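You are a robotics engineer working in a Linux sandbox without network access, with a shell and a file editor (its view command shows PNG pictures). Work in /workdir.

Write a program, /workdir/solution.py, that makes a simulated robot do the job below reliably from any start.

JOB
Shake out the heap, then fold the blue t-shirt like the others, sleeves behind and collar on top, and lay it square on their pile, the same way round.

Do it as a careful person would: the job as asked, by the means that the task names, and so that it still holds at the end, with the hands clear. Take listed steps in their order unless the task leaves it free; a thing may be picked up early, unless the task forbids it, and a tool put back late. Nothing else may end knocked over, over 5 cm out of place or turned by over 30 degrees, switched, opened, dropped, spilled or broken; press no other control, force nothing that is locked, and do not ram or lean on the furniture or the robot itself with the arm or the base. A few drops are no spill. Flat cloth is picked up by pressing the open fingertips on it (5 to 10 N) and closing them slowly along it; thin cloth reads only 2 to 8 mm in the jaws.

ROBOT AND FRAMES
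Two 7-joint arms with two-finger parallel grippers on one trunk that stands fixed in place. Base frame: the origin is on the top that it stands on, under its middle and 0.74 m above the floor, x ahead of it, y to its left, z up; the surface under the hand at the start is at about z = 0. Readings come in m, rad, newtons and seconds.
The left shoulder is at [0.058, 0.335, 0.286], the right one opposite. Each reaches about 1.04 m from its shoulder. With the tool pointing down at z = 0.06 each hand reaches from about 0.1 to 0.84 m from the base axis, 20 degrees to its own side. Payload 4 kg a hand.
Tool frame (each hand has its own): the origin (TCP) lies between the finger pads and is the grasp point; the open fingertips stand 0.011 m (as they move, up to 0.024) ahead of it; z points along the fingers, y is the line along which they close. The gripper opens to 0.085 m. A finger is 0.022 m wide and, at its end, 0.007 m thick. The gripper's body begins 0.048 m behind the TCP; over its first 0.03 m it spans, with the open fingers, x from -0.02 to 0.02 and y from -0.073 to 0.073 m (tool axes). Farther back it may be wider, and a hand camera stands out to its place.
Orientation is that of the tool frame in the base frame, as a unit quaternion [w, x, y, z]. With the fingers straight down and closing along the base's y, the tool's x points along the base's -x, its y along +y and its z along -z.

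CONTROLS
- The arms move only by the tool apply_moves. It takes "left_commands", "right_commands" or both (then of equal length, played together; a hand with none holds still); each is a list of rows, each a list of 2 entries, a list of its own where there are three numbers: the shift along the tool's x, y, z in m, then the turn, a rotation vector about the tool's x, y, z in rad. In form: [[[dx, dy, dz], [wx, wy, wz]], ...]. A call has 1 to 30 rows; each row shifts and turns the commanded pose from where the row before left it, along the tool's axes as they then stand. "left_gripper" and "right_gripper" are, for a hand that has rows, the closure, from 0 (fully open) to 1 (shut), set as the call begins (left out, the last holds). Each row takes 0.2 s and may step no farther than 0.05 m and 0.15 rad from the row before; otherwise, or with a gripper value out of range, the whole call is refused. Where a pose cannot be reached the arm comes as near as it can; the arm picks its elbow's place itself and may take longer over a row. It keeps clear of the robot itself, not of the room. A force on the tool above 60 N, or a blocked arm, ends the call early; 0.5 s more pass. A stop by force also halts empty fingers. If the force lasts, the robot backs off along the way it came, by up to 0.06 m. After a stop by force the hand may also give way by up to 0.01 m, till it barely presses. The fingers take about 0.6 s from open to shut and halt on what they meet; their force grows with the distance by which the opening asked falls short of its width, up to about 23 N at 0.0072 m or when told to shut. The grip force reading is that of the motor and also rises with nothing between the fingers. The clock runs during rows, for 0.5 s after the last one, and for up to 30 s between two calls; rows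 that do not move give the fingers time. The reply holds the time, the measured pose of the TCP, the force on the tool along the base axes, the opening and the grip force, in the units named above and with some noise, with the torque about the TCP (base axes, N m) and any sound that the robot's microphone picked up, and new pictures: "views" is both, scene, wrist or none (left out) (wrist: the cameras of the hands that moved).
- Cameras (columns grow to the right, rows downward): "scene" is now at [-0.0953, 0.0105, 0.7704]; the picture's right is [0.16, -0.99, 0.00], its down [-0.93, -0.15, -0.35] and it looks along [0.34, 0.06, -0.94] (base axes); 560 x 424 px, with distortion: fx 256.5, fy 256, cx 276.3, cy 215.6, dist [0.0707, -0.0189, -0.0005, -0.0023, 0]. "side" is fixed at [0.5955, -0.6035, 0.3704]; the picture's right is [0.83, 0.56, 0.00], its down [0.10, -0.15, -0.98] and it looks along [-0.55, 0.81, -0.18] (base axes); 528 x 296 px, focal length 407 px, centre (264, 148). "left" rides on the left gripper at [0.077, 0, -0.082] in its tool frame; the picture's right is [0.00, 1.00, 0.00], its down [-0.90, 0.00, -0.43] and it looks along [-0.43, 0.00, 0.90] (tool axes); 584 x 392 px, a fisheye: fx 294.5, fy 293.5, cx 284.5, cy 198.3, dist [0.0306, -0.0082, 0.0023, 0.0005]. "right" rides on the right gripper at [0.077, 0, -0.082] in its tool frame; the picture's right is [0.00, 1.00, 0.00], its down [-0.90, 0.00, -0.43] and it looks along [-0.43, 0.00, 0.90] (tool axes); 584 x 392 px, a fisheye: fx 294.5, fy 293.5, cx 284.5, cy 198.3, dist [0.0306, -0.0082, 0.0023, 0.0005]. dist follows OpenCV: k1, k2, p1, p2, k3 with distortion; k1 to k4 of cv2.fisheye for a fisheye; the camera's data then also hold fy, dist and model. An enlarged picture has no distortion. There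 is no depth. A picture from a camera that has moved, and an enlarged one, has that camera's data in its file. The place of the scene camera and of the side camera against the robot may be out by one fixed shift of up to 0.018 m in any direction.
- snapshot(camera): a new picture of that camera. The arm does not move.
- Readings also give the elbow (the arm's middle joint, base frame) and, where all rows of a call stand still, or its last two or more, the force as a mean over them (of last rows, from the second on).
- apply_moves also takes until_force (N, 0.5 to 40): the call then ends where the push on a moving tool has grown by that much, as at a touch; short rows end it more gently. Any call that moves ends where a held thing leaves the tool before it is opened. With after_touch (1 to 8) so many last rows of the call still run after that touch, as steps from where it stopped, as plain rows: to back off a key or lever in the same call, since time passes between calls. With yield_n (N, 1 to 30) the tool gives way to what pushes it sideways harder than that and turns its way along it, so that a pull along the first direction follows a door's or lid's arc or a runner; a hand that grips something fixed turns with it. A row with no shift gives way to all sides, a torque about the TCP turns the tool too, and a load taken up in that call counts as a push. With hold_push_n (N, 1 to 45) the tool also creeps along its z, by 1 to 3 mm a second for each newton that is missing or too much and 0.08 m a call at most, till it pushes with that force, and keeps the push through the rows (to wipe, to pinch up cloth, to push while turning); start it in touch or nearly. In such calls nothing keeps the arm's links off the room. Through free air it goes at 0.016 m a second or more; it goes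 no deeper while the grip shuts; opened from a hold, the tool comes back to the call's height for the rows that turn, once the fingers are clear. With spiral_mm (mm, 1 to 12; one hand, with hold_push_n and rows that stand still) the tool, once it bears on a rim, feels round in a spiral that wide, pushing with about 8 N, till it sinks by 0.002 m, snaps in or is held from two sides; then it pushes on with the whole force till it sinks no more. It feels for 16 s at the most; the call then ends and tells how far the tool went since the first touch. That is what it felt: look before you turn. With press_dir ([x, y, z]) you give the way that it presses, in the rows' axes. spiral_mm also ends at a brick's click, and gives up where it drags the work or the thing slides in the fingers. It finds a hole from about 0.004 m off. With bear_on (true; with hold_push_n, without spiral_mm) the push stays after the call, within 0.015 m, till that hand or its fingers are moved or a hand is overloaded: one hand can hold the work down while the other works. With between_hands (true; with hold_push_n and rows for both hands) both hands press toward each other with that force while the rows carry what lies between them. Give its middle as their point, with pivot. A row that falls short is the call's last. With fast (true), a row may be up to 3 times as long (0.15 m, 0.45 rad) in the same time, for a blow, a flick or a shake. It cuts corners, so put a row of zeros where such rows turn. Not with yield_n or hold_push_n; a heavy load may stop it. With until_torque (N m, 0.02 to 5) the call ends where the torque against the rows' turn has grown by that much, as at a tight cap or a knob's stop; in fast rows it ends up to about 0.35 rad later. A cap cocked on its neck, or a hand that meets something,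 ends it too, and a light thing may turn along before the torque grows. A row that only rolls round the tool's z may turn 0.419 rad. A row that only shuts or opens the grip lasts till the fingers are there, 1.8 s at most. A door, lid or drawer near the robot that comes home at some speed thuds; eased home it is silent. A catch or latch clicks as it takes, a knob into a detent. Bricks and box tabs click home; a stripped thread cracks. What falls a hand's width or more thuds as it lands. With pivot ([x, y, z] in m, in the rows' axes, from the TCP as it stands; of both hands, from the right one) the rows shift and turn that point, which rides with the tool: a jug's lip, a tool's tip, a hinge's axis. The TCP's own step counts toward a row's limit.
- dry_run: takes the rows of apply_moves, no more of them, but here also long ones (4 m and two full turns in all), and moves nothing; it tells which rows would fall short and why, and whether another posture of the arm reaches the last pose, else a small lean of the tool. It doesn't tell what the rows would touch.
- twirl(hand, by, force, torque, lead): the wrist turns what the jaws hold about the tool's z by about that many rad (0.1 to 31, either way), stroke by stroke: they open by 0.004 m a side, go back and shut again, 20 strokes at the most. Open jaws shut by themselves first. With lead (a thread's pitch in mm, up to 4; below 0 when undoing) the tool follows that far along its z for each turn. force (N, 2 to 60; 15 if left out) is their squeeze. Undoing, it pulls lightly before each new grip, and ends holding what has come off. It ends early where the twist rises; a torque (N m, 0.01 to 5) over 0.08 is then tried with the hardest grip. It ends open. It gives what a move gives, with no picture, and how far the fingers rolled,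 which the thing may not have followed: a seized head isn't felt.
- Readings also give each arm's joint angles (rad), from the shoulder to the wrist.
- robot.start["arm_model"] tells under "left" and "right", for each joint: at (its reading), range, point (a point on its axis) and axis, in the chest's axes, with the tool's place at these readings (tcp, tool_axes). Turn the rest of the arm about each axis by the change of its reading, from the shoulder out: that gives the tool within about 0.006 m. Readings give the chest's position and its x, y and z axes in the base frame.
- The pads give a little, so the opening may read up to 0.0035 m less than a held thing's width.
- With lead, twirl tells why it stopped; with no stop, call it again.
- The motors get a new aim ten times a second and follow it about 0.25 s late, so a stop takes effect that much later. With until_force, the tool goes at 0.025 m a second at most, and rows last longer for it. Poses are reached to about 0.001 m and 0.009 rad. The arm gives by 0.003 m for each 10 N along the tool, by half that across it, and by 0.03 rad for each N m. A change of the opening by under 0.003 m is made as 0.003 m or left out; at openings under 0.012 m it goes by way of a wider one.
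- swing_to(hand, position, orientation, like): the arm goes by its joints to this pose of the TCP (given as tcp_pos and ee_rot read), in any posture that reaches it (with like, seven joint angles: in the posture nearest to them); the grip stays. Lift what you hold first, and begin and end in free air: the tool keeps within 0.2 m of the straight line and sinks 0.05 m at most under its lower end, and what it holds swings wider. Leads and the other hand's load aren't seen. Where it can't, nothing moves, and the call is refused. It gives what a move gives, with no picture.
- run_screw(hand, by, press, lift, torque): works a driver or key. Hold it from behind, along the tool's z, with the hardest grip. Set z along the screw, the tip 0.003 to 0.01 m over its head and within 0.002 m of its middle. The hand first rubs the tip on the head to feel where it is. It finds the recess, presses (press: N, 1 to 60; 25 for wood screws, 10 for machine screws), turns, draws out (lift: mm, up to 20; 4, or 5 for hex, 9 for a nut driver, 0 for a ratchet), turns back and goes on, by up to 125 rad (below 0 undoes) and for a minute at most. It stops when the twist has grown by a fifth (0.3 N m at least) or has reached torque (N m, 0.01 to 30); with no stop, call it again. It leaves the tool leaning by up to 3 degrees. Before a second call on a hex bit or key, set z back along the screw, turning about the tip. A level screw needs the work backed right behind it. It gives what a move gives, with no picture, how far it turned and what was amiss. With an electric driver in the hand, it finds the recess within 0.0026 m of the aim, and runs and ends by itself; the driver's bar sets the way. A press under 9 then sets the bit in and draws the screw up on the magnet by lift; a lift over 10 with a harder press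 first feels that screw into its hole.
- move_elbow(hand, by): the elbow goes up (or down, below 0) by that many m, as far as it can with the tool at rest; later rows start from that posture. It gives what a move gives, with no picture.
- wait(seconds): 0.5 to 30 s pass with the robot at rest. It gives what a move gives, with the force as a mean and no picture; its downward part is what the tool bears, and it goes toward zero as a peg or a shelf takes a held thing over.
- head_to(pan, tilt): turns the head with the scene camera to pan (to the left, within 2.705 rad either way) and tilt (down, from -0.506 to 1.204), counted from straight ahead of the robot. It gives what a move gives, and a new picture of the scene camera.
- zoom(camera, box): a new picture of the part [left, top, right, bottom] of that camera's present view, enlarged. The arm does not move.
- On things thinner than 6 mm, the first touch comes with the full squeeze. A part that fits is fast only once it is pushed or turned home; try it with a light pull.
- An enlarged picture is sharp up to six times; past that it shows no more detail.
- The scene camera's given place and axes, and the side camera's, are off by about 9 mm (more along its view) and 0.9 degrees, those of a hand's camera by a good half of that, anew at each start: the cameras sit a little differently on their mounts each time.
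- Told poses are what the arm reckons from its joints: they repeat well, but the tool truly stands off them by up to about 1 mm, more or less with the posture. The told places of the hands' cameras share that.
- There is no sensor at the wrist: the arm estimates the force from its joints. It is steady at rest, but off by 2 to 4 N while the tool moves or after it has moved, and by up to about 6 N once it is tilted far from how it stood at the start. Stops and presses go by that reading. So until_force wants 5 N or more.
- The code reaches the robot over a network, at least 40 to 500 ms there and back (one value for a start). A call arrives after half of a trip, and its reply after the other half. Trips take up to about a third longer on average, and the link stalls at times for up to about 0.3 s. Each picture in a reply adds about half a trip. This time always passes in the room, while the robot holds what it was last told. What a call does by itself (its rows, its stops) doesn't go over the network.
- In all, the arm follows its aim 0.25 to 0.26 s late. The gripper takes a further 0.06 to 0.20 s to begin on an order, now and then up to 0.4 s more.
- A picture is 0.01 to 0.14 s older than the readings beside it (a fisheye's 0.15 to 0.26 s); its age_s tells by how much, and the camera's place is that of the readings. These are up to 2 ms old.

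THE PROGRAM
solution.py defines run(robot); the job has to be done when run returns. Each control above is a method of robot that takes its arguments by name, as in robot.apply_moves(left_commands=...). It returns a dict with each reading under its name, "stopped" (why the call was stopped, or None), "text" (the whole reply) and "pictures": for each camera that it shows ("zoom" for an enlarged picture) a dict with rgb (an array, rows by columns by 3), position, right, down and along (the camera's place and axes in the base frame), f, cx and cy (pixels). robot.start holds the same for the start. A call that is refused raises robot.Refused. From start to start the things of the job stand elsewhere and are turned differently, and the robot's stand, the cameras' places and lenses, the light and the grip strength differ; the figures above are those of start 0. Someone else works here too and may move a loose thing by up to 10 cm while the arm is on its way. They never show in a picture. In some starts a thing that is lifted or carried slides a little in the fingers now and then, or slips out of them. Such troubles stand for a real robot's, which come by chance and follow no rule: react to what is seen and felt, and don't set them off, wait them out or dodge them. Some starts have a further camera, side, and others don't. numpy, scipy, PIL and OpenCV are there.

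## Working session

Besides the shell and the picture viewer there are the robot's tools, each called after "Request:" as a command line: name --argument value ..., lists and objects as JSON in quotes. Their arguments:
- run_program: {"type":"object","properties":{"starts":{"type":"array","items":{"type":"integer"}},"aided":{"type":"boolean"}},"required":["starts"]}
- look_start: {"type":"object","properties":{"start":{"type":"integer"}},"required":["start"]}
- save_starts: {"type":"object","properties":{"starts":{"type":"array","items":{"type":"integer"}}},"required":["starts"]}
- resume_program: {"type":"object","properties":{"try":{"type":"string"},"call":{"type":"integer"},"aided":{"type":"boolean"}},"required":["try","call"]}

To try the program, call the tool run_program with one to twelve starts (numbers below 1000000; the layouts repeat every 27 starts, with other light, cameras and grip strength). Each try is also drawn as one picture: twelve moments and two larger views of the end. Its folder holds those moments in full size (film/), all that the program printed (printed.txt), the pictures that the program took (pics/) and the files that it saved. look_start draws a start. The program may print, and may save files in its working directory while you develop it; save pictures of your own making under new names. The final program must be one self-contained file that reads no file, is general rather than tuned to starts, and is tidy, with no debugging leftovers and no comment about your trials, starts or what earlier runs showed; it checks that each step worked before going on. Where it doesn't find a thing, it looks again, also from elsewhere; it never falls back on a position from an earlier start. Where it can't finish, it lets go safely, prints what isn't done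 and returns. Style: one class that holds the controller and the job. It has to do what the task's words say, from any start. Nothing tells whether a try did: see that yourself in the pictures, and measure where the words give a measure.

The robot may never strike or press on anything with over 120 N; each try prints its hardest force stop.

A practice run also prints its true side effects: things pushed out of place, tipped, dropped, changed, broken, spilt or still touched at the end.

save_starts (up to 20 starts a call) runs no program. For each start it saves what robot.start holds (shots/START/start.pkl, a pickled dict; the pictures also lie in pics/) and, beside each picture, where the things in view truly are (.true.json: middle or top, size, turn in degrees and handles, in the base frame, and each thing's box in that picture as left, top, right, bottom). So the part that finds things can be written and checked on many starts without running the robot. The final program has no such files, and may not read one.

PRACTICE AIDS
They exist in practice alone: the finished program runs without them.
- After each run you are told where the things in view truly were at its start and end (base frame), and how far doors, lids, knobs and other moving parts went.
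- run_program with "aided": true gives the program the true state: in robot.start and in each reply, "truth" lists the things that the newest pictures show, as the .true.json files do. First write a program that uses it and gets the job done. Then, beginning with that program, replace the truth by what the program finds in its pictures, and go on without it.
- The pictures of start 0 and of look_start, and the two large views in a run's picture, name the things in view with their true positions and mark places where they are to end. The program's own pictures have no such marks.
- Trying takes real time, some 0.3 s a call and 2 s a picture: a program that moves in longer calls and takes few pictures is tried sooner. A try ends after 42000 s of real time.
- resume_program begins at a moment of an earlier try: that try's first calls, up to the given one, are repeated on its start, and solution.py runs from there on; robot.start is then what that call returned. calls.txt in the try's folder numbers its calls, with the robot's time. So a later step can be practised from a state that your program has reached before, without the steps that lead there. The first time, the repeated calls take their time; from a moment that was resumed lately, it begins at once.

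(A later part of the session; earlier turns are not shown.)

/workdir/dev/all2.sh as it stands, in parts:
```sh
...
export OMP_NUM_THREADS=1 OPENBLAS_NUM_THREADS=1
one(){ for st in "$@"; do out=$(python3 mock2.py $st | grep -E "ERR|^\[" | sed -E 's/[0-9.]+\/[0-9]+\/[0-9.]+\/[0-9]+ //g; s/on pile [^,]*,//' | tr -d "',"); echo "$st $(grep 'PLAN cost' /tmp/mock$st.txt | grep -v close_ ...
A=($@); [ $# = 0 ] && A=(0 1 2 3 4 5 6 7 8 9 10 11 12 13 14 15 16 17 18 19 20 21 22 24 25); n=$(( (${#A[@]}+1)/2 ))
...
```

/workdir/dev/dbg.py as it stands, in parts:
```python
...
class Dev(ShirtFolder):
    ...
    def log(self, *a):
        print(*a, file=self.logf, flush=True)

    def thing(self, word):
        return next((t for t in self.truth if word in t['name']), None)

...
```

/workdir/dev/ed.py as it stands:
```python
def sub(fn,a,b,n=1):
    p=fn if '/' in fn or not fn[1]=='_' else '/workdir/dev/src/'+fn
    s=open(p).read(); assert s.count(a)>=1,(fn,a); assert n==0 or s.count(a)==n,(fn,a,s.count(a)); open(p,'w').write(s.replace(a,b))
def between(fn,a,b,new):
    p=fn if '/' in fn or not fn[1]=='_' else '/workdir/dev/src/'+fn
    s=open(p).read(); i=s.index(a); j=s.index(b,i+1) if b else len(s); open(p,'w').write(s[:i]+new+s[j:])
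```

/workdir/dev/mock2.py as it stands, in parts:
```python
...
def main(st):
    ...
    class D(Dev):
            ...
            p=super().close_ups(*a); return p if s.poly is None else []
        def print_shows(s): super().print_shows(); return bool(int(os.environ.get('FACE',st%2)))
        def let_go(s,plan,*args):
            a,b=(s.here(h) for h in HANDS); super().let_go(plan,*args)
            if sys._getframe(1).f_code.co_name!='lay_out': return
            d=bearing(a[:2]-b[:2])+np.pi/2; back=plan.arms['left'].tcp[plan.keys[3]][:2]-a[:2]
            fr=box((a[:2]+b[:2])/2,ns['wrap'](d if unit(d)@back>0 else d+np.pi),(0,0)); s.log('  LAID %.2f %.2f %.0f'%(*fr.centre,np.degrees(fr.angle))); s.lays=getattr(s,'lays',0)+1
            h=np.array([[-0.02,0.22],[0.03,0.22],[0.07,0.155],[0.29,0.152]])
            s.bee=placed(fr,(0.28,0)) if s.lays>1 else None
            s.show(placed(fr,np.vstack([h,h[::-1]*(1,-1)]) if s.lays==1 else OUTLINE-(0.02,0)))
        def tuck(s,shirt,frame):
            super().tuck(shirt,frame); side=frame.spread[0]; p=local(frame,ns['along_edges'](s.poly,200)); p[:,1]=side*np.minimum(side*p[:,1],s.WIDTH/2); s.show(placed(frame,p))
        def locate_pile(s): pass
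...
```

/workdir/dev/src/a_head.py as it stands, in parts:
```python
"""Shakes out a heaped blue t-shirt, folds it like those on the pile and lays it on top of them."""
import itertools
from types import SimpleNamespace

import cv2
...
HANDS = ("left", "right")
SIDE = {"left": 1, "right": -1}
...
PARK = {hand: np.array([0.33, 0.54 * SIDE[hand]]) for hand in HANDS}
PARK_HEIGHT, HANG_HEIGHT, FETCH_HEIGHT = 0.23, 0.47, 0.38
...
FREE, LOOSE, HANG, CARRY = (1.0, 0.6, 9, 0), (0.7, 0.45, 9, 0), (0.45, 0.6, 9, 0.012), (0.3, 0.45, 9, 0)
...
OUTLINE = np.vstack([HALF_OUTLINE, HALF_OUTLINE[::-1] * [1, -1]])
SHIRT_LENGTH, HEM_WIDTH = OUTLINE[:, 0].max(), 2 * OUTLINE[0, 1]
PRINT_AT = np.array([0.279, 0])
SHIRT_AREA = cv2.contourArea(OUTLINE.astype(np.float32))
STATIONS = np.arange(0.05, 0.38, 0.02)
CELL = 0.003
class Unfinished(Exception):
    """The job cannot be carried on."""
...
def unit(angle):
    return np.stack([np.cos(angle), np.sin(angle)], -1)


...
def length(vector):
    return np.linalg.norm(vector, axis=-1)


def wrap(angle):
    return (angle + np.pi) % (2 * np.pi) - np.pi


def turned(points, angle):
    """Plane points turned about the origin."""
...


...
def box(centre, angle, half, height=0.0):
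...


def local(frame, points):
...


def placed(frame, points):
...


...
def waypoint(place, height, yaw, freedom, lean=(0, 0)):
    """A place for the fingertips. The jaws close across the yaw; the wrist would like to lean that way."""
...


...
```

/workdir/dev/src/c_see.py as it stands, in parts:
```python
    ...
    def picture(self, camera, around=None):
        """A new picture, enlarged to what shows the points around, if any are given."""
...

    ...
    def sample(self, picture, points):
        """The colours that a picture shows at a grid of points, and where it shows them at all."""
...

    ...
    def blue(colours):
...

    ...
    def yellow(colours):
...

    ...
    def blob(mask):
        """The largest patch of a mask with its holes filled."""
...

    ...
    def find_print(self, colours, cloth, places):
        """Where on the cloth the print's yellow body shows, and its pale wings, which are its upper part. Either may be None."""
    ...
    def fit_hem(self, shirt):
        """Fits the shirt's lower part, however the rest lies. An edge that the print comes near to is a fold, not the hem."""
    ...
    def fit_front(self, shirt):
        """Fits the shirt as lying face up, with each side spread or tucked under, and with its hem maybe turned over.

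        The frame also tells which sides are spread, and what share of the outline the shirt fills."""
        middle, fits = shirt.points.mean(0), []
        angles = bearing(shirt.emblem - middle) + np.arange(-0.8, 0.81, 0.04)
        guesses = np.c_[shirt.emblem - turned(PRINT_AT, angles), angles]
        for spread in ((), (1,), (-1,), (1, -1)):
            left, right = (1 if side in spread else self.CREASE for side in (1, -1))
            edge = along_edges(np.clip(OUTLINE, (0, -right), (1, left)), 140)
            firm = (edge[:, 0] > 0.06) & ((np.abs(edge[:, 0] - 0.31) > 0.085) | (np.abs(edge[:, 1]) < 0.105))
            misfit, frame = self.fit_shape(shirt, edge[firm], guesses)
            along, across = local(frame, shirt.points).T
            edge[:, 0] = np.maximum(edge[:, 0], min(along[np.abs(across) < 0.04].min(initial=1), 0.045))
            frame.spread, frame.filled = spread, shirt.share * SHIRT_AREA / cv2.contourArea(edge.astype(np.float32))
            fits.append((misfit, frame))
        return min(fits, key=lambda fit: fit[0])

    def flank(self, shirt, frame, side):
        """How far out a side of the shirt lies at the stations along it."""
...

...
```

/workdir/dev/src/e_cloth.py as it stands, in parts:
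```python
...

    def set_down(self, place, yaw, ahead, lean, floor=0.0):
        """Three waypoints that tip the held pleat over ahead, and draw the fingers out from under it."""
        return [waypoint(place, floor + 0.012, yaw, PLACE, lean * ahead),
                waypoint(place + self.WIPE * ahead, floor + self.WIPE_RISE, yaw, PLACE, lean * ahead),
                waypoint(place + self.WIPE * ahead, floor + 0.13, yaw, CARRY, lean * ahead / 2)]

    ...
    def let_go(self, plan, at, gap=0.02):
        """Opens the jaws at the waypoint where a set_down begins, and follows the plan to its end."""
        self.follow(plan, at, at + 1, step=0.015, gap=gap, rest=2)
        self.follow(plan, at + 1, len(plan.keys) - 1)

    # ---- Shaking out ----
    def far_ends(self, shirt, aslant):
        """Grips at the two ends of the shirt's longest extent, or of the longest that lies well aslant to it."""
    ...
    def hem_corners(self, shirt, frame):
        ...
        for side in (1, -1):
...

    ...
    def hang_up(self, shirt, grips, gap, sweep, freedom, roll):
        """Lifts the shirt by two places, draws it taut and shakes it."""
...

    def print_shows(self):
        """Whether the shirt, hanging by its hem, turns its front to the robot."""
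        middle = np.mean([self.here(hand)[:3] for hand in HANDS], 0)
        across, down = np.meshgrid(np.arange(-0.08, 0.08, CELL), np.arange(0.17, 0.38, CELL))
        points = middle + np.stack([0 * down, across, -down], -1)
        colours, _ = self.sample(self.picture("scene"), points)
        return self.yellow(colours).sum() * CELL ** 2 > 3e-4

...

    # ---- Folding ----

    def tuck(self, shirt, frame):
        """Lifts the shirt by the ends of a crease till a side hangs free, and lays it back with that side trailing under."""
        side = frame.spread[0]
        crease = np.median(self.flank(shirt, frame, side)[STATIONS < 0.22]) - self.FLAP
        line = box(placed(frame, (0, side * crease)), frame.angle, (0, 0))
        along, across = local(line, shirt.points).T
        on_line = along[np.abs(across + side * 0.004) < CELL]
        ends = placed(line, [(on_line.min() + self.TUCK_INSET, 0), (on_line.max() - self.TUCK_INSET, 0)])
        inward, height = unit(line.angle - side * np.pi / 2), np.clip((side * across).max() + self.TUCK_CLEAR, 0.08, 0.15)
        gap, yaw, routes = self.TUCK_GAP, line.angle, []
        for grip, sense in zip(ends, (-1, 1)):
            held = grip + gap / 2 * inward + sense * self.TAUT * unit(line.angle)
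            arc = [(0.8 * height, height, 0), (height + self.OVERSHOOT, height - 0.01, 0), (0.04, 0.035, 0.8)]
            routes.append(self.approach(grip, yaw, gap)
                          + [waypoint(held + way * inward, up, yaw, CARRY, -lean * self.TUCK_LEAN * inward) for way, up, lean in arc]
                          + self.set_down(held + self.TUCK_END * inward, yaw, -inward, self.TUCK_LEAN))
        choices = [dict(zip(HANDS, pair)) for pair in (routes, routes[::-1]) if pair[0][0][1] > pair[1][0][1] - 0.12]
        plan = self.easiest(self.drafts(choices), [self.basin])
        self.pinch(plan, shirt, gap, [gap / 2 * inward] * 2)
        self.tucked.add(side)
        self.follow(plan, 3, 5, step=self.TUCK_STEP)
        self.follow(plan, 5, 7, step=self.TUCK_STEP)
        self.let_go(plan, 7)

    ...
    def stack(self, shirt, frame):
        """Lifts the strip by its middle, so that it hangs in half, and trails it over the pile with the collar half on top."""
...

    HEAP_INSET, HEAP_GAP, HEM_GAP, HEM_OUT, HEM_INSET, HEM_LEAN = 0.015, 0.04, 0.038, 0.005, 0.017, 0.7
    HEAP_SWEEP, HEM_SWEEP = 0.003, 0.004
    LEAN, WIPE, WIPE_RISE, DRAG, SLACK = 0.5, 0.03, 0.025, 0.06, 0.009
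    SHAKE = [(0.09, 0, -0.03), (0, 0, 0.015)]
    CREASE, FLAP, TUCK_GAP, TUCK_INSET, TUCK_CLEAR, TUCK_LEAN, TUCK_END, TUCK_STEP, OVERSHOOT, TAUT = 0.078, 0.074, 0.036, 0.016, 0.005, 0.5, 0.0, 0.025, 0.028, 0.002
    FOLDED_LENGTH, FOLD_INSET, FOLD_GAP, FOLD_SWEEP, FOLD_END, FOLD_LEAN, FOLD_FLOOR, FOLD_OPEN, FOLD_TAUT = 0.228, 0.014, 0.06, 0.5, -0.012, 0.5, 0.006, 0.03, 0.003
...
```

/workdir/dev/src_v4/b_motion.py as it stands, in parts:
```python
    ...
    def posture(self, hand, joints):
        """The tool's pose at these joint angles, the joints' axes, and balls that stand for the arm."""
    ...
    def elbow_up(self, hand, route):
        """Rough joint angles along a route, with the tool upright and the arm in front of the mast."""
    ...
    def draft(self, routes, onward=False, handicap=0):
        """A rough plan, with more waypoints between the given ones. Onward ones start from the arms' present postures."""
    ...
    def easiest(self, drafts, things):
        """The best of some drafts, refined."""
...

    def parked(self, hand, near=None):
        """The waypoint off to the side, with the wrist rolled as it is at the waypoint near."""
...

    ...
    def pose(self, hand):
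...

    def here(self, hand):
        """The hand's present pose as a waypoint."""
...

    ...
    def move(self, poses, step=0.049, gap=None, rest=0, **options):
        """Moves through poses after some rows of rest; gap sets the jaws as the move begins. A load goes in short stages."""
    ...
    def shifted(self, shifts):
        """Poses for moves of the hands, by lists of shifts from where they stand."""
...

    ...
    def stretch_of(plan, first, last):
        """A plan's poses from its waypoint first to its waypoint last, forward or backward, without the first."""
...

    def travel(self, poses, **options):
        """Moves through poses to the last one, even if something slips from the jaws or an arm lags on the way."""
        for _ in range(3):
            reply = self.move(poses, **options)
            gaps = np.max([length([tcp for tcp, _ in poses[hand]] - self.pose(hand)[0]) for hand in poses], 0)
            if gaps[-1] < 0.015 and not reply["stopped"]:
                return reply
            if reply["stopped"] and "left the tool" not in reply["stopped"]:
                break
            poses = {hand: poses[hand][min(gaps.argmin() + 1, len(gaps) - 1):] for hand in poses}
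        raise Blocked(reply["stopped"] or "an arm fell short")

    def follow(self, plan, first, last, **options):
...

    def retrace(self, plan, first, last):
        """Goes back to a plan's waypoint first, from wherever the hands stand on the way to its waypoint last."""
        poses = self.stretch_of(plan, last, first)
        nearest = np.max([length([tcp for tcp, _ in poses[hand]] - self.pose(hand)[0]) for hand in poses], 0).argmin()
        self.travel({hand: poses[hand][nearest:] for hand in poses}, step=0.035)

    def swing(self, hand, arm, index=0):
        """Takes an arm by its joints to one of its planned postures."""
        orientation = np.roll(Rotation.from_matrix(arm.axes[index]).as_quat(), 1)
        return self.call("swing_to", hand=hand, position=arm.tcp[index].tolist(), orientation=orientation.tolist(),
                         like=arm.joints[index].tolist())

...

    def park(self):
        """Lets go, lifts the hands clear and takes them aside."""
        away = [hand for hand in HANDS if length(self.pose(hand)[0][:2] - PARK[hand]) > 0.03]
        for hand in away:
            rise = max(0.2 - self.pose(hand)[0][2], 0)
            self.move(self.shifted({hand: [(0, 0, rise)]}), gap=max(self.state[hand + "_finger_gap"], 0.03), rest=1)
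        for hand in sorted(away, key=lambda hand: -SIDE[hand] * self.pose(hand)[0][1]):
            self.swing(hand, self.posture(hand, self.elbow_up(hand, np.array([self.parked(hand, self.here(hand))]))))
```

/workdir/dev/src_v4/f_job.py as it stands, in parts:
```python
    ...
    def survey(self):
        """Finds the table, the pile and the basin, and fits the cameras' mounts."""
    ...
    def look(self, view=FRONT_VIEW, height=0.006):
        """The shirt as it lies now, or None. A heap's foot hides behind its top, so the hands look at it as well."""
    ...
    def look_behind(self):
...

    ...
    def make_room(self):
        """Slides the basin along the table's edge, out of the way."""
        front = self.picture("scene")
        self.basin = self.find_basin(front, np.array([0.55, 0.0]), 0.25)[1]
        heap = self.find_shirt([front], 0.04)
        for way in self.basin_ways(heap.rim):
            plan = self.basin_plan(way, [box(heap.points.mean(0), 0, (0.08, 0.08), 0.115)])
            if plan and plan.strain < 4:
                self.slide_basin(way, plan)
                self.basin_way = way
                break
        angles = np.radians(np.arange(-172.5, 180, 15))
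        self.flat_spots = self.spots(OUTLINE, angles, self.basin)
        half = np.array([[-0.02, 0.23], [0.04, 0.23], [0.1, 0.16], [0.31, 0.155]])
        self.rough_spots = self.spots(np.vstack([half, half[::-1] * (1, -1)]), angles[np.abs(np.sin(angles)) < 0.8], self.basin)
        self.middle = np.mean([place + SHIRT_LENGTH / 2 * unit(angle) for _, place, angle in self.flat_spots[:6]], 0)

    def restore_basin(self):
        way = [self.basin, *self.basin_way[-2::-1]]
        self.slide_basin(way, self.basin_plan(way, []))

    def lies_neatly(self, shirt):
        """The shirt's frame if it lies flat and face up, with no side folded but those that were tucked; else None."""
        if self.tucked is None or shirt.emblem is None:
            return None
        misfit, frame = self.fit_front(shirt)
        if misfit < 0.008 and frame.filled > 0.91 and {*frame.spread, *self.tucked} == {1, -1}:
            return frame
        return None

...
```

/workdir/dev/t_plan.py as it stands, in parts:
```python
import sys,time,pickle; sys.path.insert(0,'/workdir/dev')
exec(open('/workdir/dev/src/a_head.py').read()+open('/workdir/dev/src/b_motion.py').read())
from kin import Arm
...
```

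View /tmp/a.png

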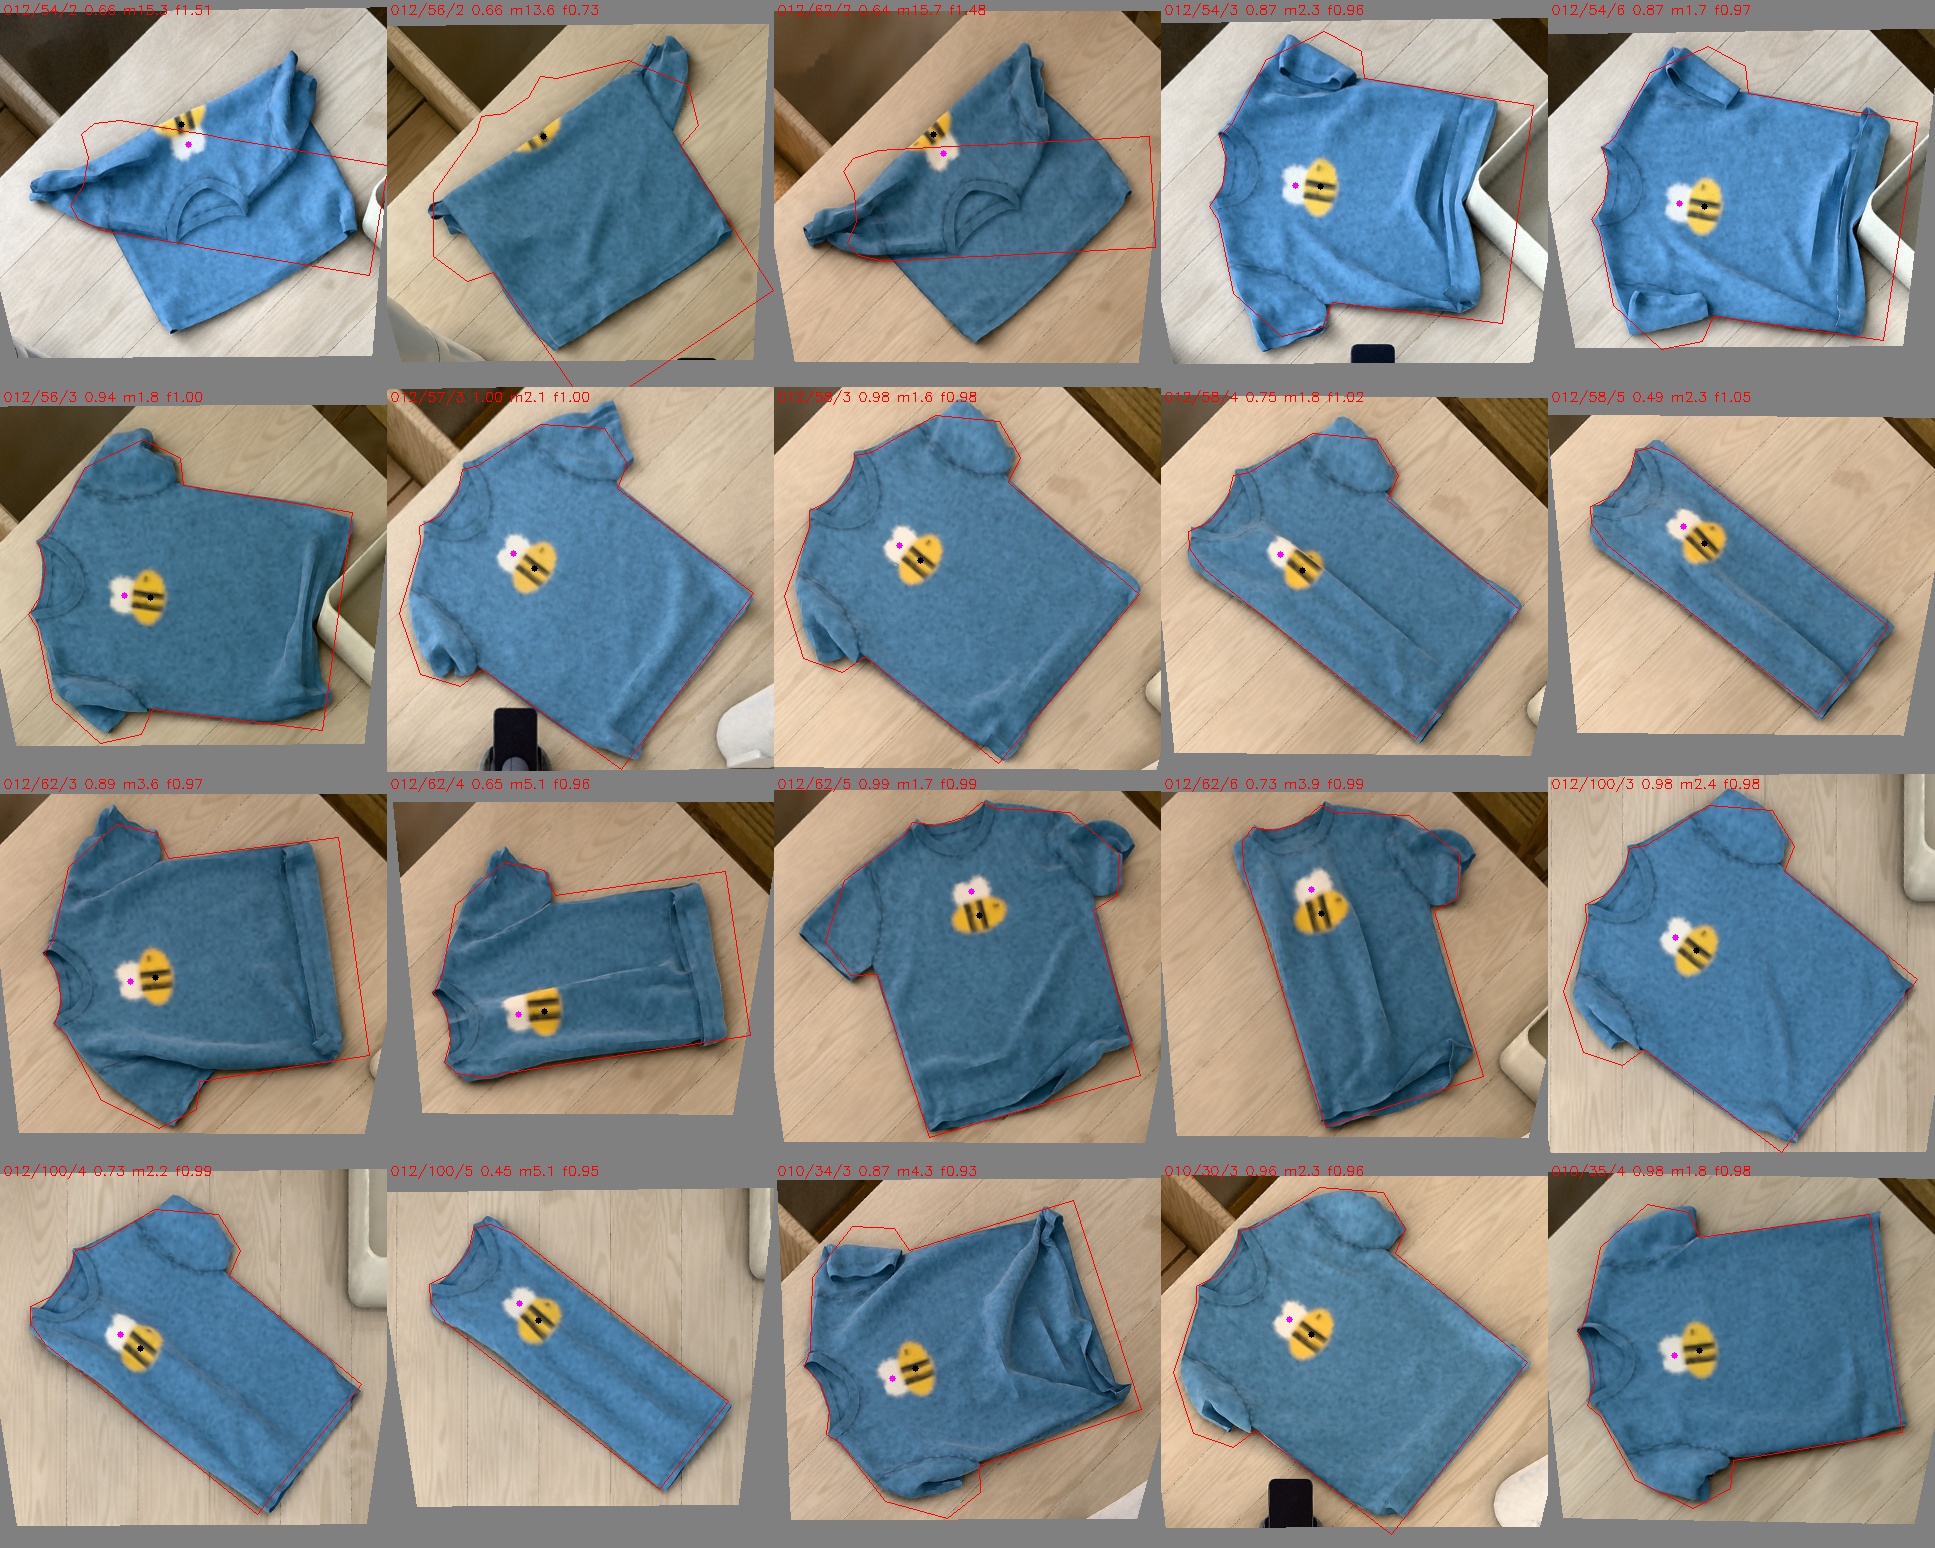

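```bash
cd /workdir/dev; python3 - <<'E'
from ed import *
sub('a_head.py','PRINT_AT = np.array([0.279, 0])','PRINT_AT = np.array([0.273, 0])\nHALF_HUNG = np.array([[-0.02, 0.23], [0.04, 0.23], [0.1, 0.16], [0.31, 0.155]])\nHUNG_OUTLINE = np.vstack([HALF_HUNG, HALF_HUNG[::-1] * [1, -1]])')
sub('a_head.py','import itertools\n','import itertools\nfrom contextlib import suppress\n')
sub('c_see.py','''        """Fits the shirt as lying face up, with each side spread or tucked under, and with its hem maybe turned over.

        The frame also tells which sides are spread, and what share of the outline the shirt fills."""''','''        """Fits the shirt as lying face up, with each side spread or tucked under, and with its hem maybe turned over.

        The frame also tells which sides are spread, by how much the hem falls short, and what share of the rest is filled."""''')
sub('c_see.py','''            edge[:, 0] = np.maximum(edge[:, 0], min(along[np.abs(across) < 0.04].min(initial=1), 0.045))
''','''            frame.short = along[np.abs(across) < 0.04].min(initial=0.1)
            edge[:, 0] = np.maximum(edge[:, 0], frame.short)
''')

between('b_motion.py','    def retrace(','    def swing(','''    def nearest(self, poses):
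        """How far the hands are from each of some poses."""
        return np.max([length([tcp for tcp, _ in poses[hand]] - self.pose(hand)[0]) for hand in poses], 0)

    def retrace(self, plan, first, last):
        """Goes back to a plan's waypoint first, from wherever the hands stand on the way to its waypoint last."""
        poses = self.stretch_of(plan, last, first)
        nearest = self.nearest(poses).argmin()
        self.travel({hand: poses[hand][nearest:] for hand in poses}, step=0.035)

    def withdraw(self, plan, first):
        """Takes the empty hands along the rest of a plan. If an arm sticks, they go on by their joints, stage by stage."""
        last = len(plan.keys) - 1
        try:
            self.follow(plan, first, last)
        except Blocked:
            reached = plan.keys[first] + 1 + self.nearest(self.stretch_of(plan, first, last)).argmin()
            for index, hand in itertools.product([key for key in plan.keys if key >= reached], plan.hands):
                with suppress(Blocked):
                    self.swing(hand, plan.arms[hand], index)
            self.park()

''')
sub('b_motion.py',"gaps = np.max([length([tcp for tcp, _ in poses[hand]] - self.pose(hand)[0]) for hand in poses], 0)\n            if","gaps = self.nearest(poses)\n            if")
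between('b_motion.py','    def park(',None,'''    def park(self):
        """Lets go, lifts the hands clear and takes them aside, if need be by way of a place in front."""
        def away():
            return sorted((hand for hand in HANDS if length(self.pose(hand)[0][:2] - PARK[hand]) > 0.03),
                          key=lambda hand: -SIDE[hand] * self.pose(hand)[0][1])

        for hand in away():
            rise = max(0.2 - self.pose(hand)[0][2], 0)
            self.move(self.shifted({hand: [(0, 0, rise)]}), gap=max(self.state[hand + "_finger_gap"], 0.03), rest=1)
        for via in (None, None, (0.15, 0.1), (0.4, 0.1), (0.4, 0.3)):
            for hand in away():
                goal = self.parked(hand, self.here(hand))
                stops = [goal] if via is None else [waypoint(np.multiply(via, (1, SIDE[hand])), 0.3, np.pi, FREE), goal]
                for stop in stops:
                    with suppress(Blocked):
                        self.swing(hand, self.posture(hand, self.elbow_up(hand, stop[None])))
        if away():
            raise Unfinished("an arm is stuck")
''')

sub('e_cloth.py','        self.follow(plan, at + 1, len(plan.keys) - 1)\n','        self.withdraw(plan, at + 1)\n')
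sub('e_cloth.py','''    def set_down(self, place, yaw, ahead, lean, floor=0.0):''','''    def set_down(self, place, yaw, ahead, lean=0.0, floor=0.0):''')
between('e_cloth.py','    def print_shows(','    # ---- Folding','''    def front_shows(self, by_hem):
        """Whether the hanging shirt turns its front to the robot. A print that hangs upside down may be on a flap of its back."""
        middle = np.mean([self.here(hand)[:3] for hand in HANDS], 0)
        places = np.stack(np.meshgrid(np.arange(-0.15, 0.15, CELL), np.arange(-0.46, 0.03, CELL)), -1)
        points = middle + np.concatenate([0 * places[..., :1], places], -1)
        colours, _ = self.sample(self.picture("scene", points[::20, ::20].reshape(-1, 3)), points)
        emblem, wings = self.find_print(colours, self.blob(self.blue(colours) | self.yellow(colours)), places)
        return emblem is not None and (by_hem or wings is None or wings[1] > emblem[1])

    def lay_out(self, spots, depth, freedom):
        """Trails the hanging shirt down on the best of the spots: (handicap, held edge's place, its way, turn of the hands)."""
        now = {hand: self.here(hand) for hand in HANDS}
        span, drafts = length(now["left"][:2] - now["right"][:2]), []
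        for handicap, place, ahead, turn in sorted(spots, key=lambda spot: spot[0])[:5]:
            routes = {}
            for hand in HANDS:
                offset, yaw = (0, SIDE[hand] * span / 2), now[hand][3] + turn
                end, first = place + turned(offset, turn), place - (depth + self.DRAG) * ahead
                route = [now[hand]] + [
                    waypoint(now[hand][:2] - offset + share * (first - now[hand][:2] + offset) + turned(offset, share * turn),
                             HANG_HEIGHT + share * (depth + 0.04 - HANG_HEIGHT), now[hand][3] + share * turn, freedom)
                    for share in (1 / 3, 2 / 3, 1)]
                route += [waypoint(end - (depth + self.DRAG - 0.03) * ahead, depth - 0.02, yaw, freedom),
                          waypoint(end - 0.045 * ahead, 0.035, yaw, CARRY, 0.8 * self.LEAN * ahead), *self.set_down(end, yaw, ahead, self.LEAN)]
                routes[hand] = route + [self.parked(hand, route[-1])]
            drafts.append(self.draft(routes, True, handicap))
        plan = self.easiest(drafts, [self.basin])
        self.follow(plan, 0, 6)
        self.let_go(plan, 6)

    def shake_roughly(self, shirt, grips, depth):
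        """Shakes the shirt by any two places, and lays it so that its hem is likely to be free and face up."""
        self.tucked = None
        angles = np.radians(np.arange(-172.5, 180, 15))
        spots = self.spots(np.where(HUNG_OUTLINE > 0.3, depth, HUNG_OUTLINE), angles[np.abs(np.sin(angles)) < 0.8], self.basin)
        self.hang_up(shirt, grips, self.HEAP_GAP, self.HEAP_SWEEP, LOOSE, 0)
        front = np.pi * self.front_shows(by_hem=False)
        self.lay_out([(handicap, place, -unit(angle), wrap(angle - front)) for handicap, place, angle in spots
                      if np.cos(angle - front) > 0], depth, LOOSE)

    def shake_by_ends(self, shirt, aslant):
        self.shake_roughly(shirt, self.far_ends(shirt, aslant), 0.31)

    def shake_by_shoulders(self, shirt, frame):
        rim = local(frame, shirt.rim)
        corners = placed(frame, [rim[(rim @ (1, side)).argmax()] for side in (1, -1)])
        grips = np.array([shirt.points[length(shirt.points - corner) < 0.03].mean(0) for corner in corners])
        self.shake_roughly(shirt, grips, np.clip(local(frame, grips)[:, 0].max(), 0.31, 0.39))

    def shake_by_hem(self, shirt, frame):
        """Ends with the shirt face up, and with its collar pointing a way from which the hands can turn it to the pile."""
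        self.hang_up(shirt, self.hem_corners(shirt, frame), self.HEM_GAP, self.HEM_SWEEP, CARRY, np.pi / 2)
        front = np.pi * self.front_shows(by_hem=True)
        self.lay_out([(handicap, place, -unit(angle), wrap(angle - front)) for handicap, place, angle in self.flat_spots
                      if abs(wrap(angle - front)) < 1.75], SHIRT_LENGTH - 0.02, CARRY)
        self.tucked = set()

''')
sub('e_cloth.py','''        crease = np.median(self.flank(shirt, frame, side)[STATIONS < 0.22]) - self.FLAP
        line = box(placed(frame, (0, side * crease)), frame.angle, (0, 0))
''','''        crease = self.CREASE + self.ROLL
        if len(frame.spread) == 1:
            crease += np.clip(self.CREASE - np.median(self.flank(shirt, frame, -side)), -0.005, 0.005)
        line = box(placed(frame, (0, side * (crease + self.TAPER * SHIRT_LENGTH / 2))), frame.angle - side * self.TAPER, (0, 0))
''')
sub('e_cloth.py','CREASE, FLAP, TUCK_GAP','TAPER, CREASE, ROLL, TUCK_GAP'); sub('e_cloth.py','= 0.078, 0.074, 0.036','= 0.015, 0.08, 0.005, 0.036')
sub('e_cloth.py','HEM_INSET, HEM_LEAN = 0.015, 0.04, 0.038, 0.005, 0.017, 0.7','HEM_INSET = 0.015, 0.04, 0.034, 0.004, 0.017')
sub('e_cloth.py','HEM_SWEEP = 0.003, 0.004','HEM_SWEEP = 0.003, 0.011')
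sub('e_cloth.py','DRAG, SLACK = 0.5,','DRAG, SLACK = 0.2,')

between('f_job.py','        angles = np.radians(np.arange(-172.5','    def restore_basin','''        self.flat_spots = [(handicap + 60 * max(0.9 - angle, 0), place, angle)
                           for handicap, place, angle in self.spots(OUTLINE, np.radians(np.arange(40, 111, 14)), self.basin)]
        self.middle = np.mean([place + SHIRT_LENGTH / 2 * unit(angle) for _, place, angle in self.flat_spots], 0)

''')
between('f_job.py','    def lies_neatly',None,'''    def lies_neatly(self, shirt, done):
        """The shirt's frame if it lies flat and face up, with no side folded but those that were tucked; else None."""
        if self.tucked is None or shirt.emblem is None:
            return None
        misfit, frame = self.fit_front(shirt)
        whole = frame.filled > 0.94 and frame.short < 0.012 + 0.012 * done.count(self.shake_by_hem) + 0.01 * len(self.tucked)
        return frame if misfit < 0.0065 and whole and {*frame.spread, *self.tucked} == {1, -1} else None

    def next_step(self, barred, done):
        """Looks at the shirt, and returns the step that suits it with that step's arguments."""
        shirt = self.look()
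        if shirt is None:
            return self.fetch, self.look_behind()
        steps, frame = [], self.lies_neatly(shirt, done)
        if frame:
            steps.append((self.tuck if frame.spread else self.stack, shirt, frame))
        misfit, frame = self.fit_hem(shirt)
        if misfit < 0.009:
            face_up = shirt.emblem is not None and (shirt.wings is None or (shirt.wings - shirt.emblem) @ unit(frame.angle) > -0.015)
            if done[-1] == self.shake_by_shoulders or face_up and (done[-1] != self.shake_by_hem or steps):
                steps.append((self.shake_by_hem, shirt, frame))
            steps.append((self.shake_by_shoulders, shirt, frame))
        aslant = done[-1] == self.shake_by_ends and done.count(self.shake_by_ends) % 3 > 0
        for step in steps + [(self.shake_by_ends, shirt, aslant), (self.fetch, shirt)]:
            if step[0] not in barred:
                return step
        raise Unfinished("the hands cannot get at the shirt")

    def fold_and_stack(self, steps):
        barred, done = [], [None]
        for _ in range(steps):
            step, *arguments = self.next_step(barred, done)
            try:
                step(*arguments)
                if step == self.stack:
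                    return True
                barred, done = [], done + [step]
            except Setback as setback:
                barred += [step] * isinstance(setback, Blocked)
                self.park()
        return False
''')
sub('mock2.py',"def print_shows(s): super().print_shows(); return bool(int(os.environ.get('FACE',st%2)))","""def front_shows(s,by_hem):
            super().front_shows(by_hem)
            if not by_hem: s.first=bool(int(os.environ.get('FACE',st%2))); return s.first
            return not s.first""")
sub('mock2.py',"s.bee=placed(fr,(0.28,0)) if s.lays>1 else None","s.bee=placed(fr,(0.255,0)) if s.lays>1 else placed(fr,(0.02,0))")
sub('mock2.py',"s.WIDTH/2","s.CREASE")
open('x2.py','w').write('''
VARIANTS = [dict(), dict(TAPER=0.0), dict(CREASE=0.076), dict(TAPER=0.03), dict(FOLD_GAP=0.08), dict(FOLD_GAP=0.048)]
ORDER = []


def trial(f, robot):
    V = VARIANTS[(ORDER.index(f.st) if f.st in ORDER else f.st) % 6]; vars(f).update(V); f.log(V)
    f.survey(); f.log('table', f.table, 'pile', f.pile)
    f.make_room(); f.log('basin', f.basin, f.thing('basin'), 'middle', f.middle, 'spots', [(round(float(r)), p.round(2).tolist(), round(np.degrees(a))) for r, p, a in f.flat_spots])
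    try:
        if f.fold_and_stack(7):
            shirt = f.look_behind(); p = local(f.pile, shirt.rim)
            f.story.append('on pile %s %s' % (p.min(0).round(3), p.max(0).round(3))); f.log('  ONPILE', f.k)
            f.restore_basin()
    finally:
        print(f.story); f.log(f.story)
        f.park()
''')
E
./build.sh dbg.py x2.py; python3 mock2.py 0; grep -v "^  *[lr] tip\|^[0-9]" /tmp/mock0.txt | cut -c1-250
```

```text
['0.21/99/0.00/99 ends', '0.78/12/1.34/1 hem', '1.02/2/1.02/2 tuck', '0.76/2/1.03/7 tuck', '0.49/1/1.02/99 stack', '[0.432 0.162]', 'on pile [-0.112 -0.108] [0.097 0.065]']
real 20 clock 243.3
{}
table namespace(centre=array([0.03591317, 0.176832  ]), angle=-0.7853981633974483, half=array([0.6, 0.4]), height=0.0) pile namespace(centre=array([-0.156,  0.427]), angle=np.float64(0.24434609527920614), half=array([0.11 , 0.089]), height=0.04)
  PLAN cost 6 strain 0.1 handicap 0 basin_plan of 5 0.2s clear {'smooth': 6}
basin namespace(centre=array([0.15452482, 0.53905296]), angle=np.float64(-0.7853981633974483), half=array([0.1475, 0.1125]), height=0.085) {'name': 'washing basin', 'centre': [0.519, 0.055, 0.043], 'size': [0.295, 0.225, 0.085], 'yaw': -48.0, 'tilt':
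  PLAN cost 4 strain 0.1 handicap 0 close_ups of 1 0.1s clear {'smooth': 3}
  LOOK 1 share 0.21 emblem None {'name': 'blue t-shirt', 'centre': [0.154, 0.104, 0.033], 'corners': [[0.183, -0.015, 0.004], [0.239, 0.169, 0.008], [0.123, 0.209, 0.03], [0.091, 0.037, 0.004]], 'top_z': 0.116, 'own_corners': [[0.204, 0.051, 0.002], 
  FRONT 1.0000 None
  HEM inf None
  STEP shake_by_ends
  PLAN cost 27 strain 6.4 handicap 0 hanging_plan of 2 0.3s clear {'smooth': 12}
  PLAN cost 23 strain 1.7 handicap 2 lay_out of 5 0.9s clear {'smooth': 10}
  LAID 0.31 -0.05 37
  LOOK 2 share 0.78 emblem [ 0.32181561 -0.03871678] {'name': 'blue t-shirt', 'centre': [0.154, 0.104, 0.033], 'corners': [[0.183, -0.015, 0.004], [0.239, 0.169, 0.008], [0.123, 0.209, 0.03], [0.091, 0.037, 0.004]], 'top_z': 0.116, 'own_corners': [[0
  FRONT 0.0122 namespace(centre=array([0.60962653, 0.19632274]), angle=np.float64(-2.4021653735559694), half=array([0., 0.]), height=0.0, short=np.float64(0.09652583706465376), spread=(-1,), filled=np.float64(1.3443532135460423))
  HEM 0.0006 namespace(centre=array([0.53818797, 0.12639759]), angle=np.float64(-2.482196271415945), half=array([0., 0.]), height=0.0)
  STEP shake_by_hem
  PLAN cost 6 strain 0.2 handicap 0 hanging_plan of 4 0.6s clear {'smooth': 5}
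  PLAN cost 23 strain 2.2 handicap 7 lay_out of 3 0.6s clear {'smooth': 15}
  LAID 0.42 -0.13 110
  LOOK 3 share 1.02 emblem [0.32806517 0.106164  ] {'name': 'blue t-shirt', 'centre': [0.154, 0.104, 0.033], 'corners': [[0.183, -0.015, 0.004], [0.239, 0.169, 0.008], [0.123, 0.209, 0.03], [0.091, 0.037, 0.004]], 'top_z': 0.116, 'own_corners': [[0.2
  FRONT 0.0019 namespace(centre=array([ 0.42208945, -0.15079465]), angle=np.float64(1.9215444865032545), half=array([0., 0.]), height=0.0, short=np.float64(-0.0027869396691963186), spread=(1, -1), filled=np.float64(1.022033156020663))
  FLANKS [[0.158, 0.158, 0.159, 0.159, 0.159, 0.159, 0.159, 0.16, 0.16, 0.164, 0.198, 0.205, 0.212, 0.214, 0.204, 0.19, 0.176], [0.158, 0.159, 0.159, 0.159, 0.16, 0.159, 0.16, 0.16, 0.161, 0.168, 0.197, 0.205, 0.213, 0.214, 0.202, 0.189, 0.178]]
  HEM 0.0018 namespace(centre=array([ 0.42417566, -0.15294946]), angle=np.float64(1.9166571554400793), half=array([0., 0.]), height=0.0)
  STEP tuck
  PLAN cost 25 strain 4.1 handicap 0 tuck of 4 1.0s clear {'llean': '6@8', 'rlean': '4@8', 'smooth': 13}
  LOOK 4 share 0.76 emblem [0.32806517 0.106164  ] {'name': 'blue t-shirt', 'centre': [0.154, 0.104, 0.033], 'corners': [[0.183, -0.015, 0.004], [0.239, 0.169, 0.008], [0.123, 0.209, 0.03], [0.091, 0.037, 0.004]], 'top_z': 0.116, 'own_corners': [[0.2
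  FRONT 0.0017 namespace(centre=array([ 0.42066152, -0.15073072]), angle=np.float64(1.9257003613410983), half=array([0., 0.]), height=0.0, short=np.float64(-0.0032831909961039824), spread=(-1,), filled=np.float64(1.026771032679344))
  FLANKS [[0.082, 0.081, 0.082, 0.082, 0.081, 0.082, 0.081, 0.082, 0.081, 0.081, 0.08, 0.082, 0.082, 0.081, 0.08, 0.08, 0.081], [0.157, 0.159, 0.159, 0.159, 0.16, 0.161, 0.16, 0.162, 0.161, 0.174, 0.201, 0.208, 0.215, 0.217, 0.205, 0.19, 0.179]]
  HEM 0.0073 namespace(centre=array([0.51920194, 0.04502191]), angle=np.float64(-2.816395378451552), half=array([0., 0.]), height=0.0)
  STEP tuck
  PLAN cost 13 strain 0.7 handicap 0 tuck of 4 0.7s clear {'smooth': 9}
  LOOK 5 share 0.49 emblem [0.32806517 0.106164  ] {'name': 'blue t-shirt', 'centre': [0.154, 0.104, 0.033], 'corners': [[0.183, -0.015, 0.004], [0.239, 0.169, 0.008], [0.123, 0.209, 0.03], [0.091, 0.037, 0.004]], 'top_z': 0.116, 'own_corners': [[0.2
  FRONT 0.0013 namespace(centre=array([ 0.41912692, -0.1516155 ]), angle=np.float64(1.919365602247428), half=array([0., 0.]), height=0.0, short=np.float64(-0.0027452647928439163), spread=(), filled=np.float64(1.0245124702051673))
  FLANKS [[0.081, 0.08, 0.082, 0.081, 0.081, 0.082, 0.081, 0.081, 0.08, 0.08, 0.081, 0.082, 0.082, 0.082, 0.081, 0.08, 0.081], [0.081, 0.083, 0.082, 0.081, 0.082, 0.08, 0.081, 0.081, 0.082, 0.082, 0.082, 0.081, 0.081, 0.08, 0.08, 0.08, 0.08]]
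  HEM inf None
  STEP stack
  PLAN cost 98 strain 16.3 handicap 0 stacking_plan of 4 8.3s clear {'llean': '9@18', 'rlean': '40@18', 'smooth': 31}
  LOOK 6 share 0.26 emblem None {'name': 'blue t-shirt', 'centre': [0.154, 0.104, 0.033], 'corners': [[0.183, -0.015, 0.004], [0.239, 0.169, 0.008], [0.123, 0.209, 0.03], [0.091, 0.037, 0.004]], 'top_z': 0.116, 'own_corners': [[0.204, 0.051, 0.002], 
  ONPILE 6
  PLAN cost 6 strain 0.1 handicap 0 basin_plan of 5 0.1s clear {'smooth': 6}
['0.21/99/0.00/99 ends', '0.78/12/1.34/1 hem', '1.02/2/1.02/2 tuck', '0.76/2/1.03/7 tuck', '0.49/1/1.02/99 stack', '[0.432 0.162]', 'on pile [-0.112 -0.108] [0.097 0.065]']
```

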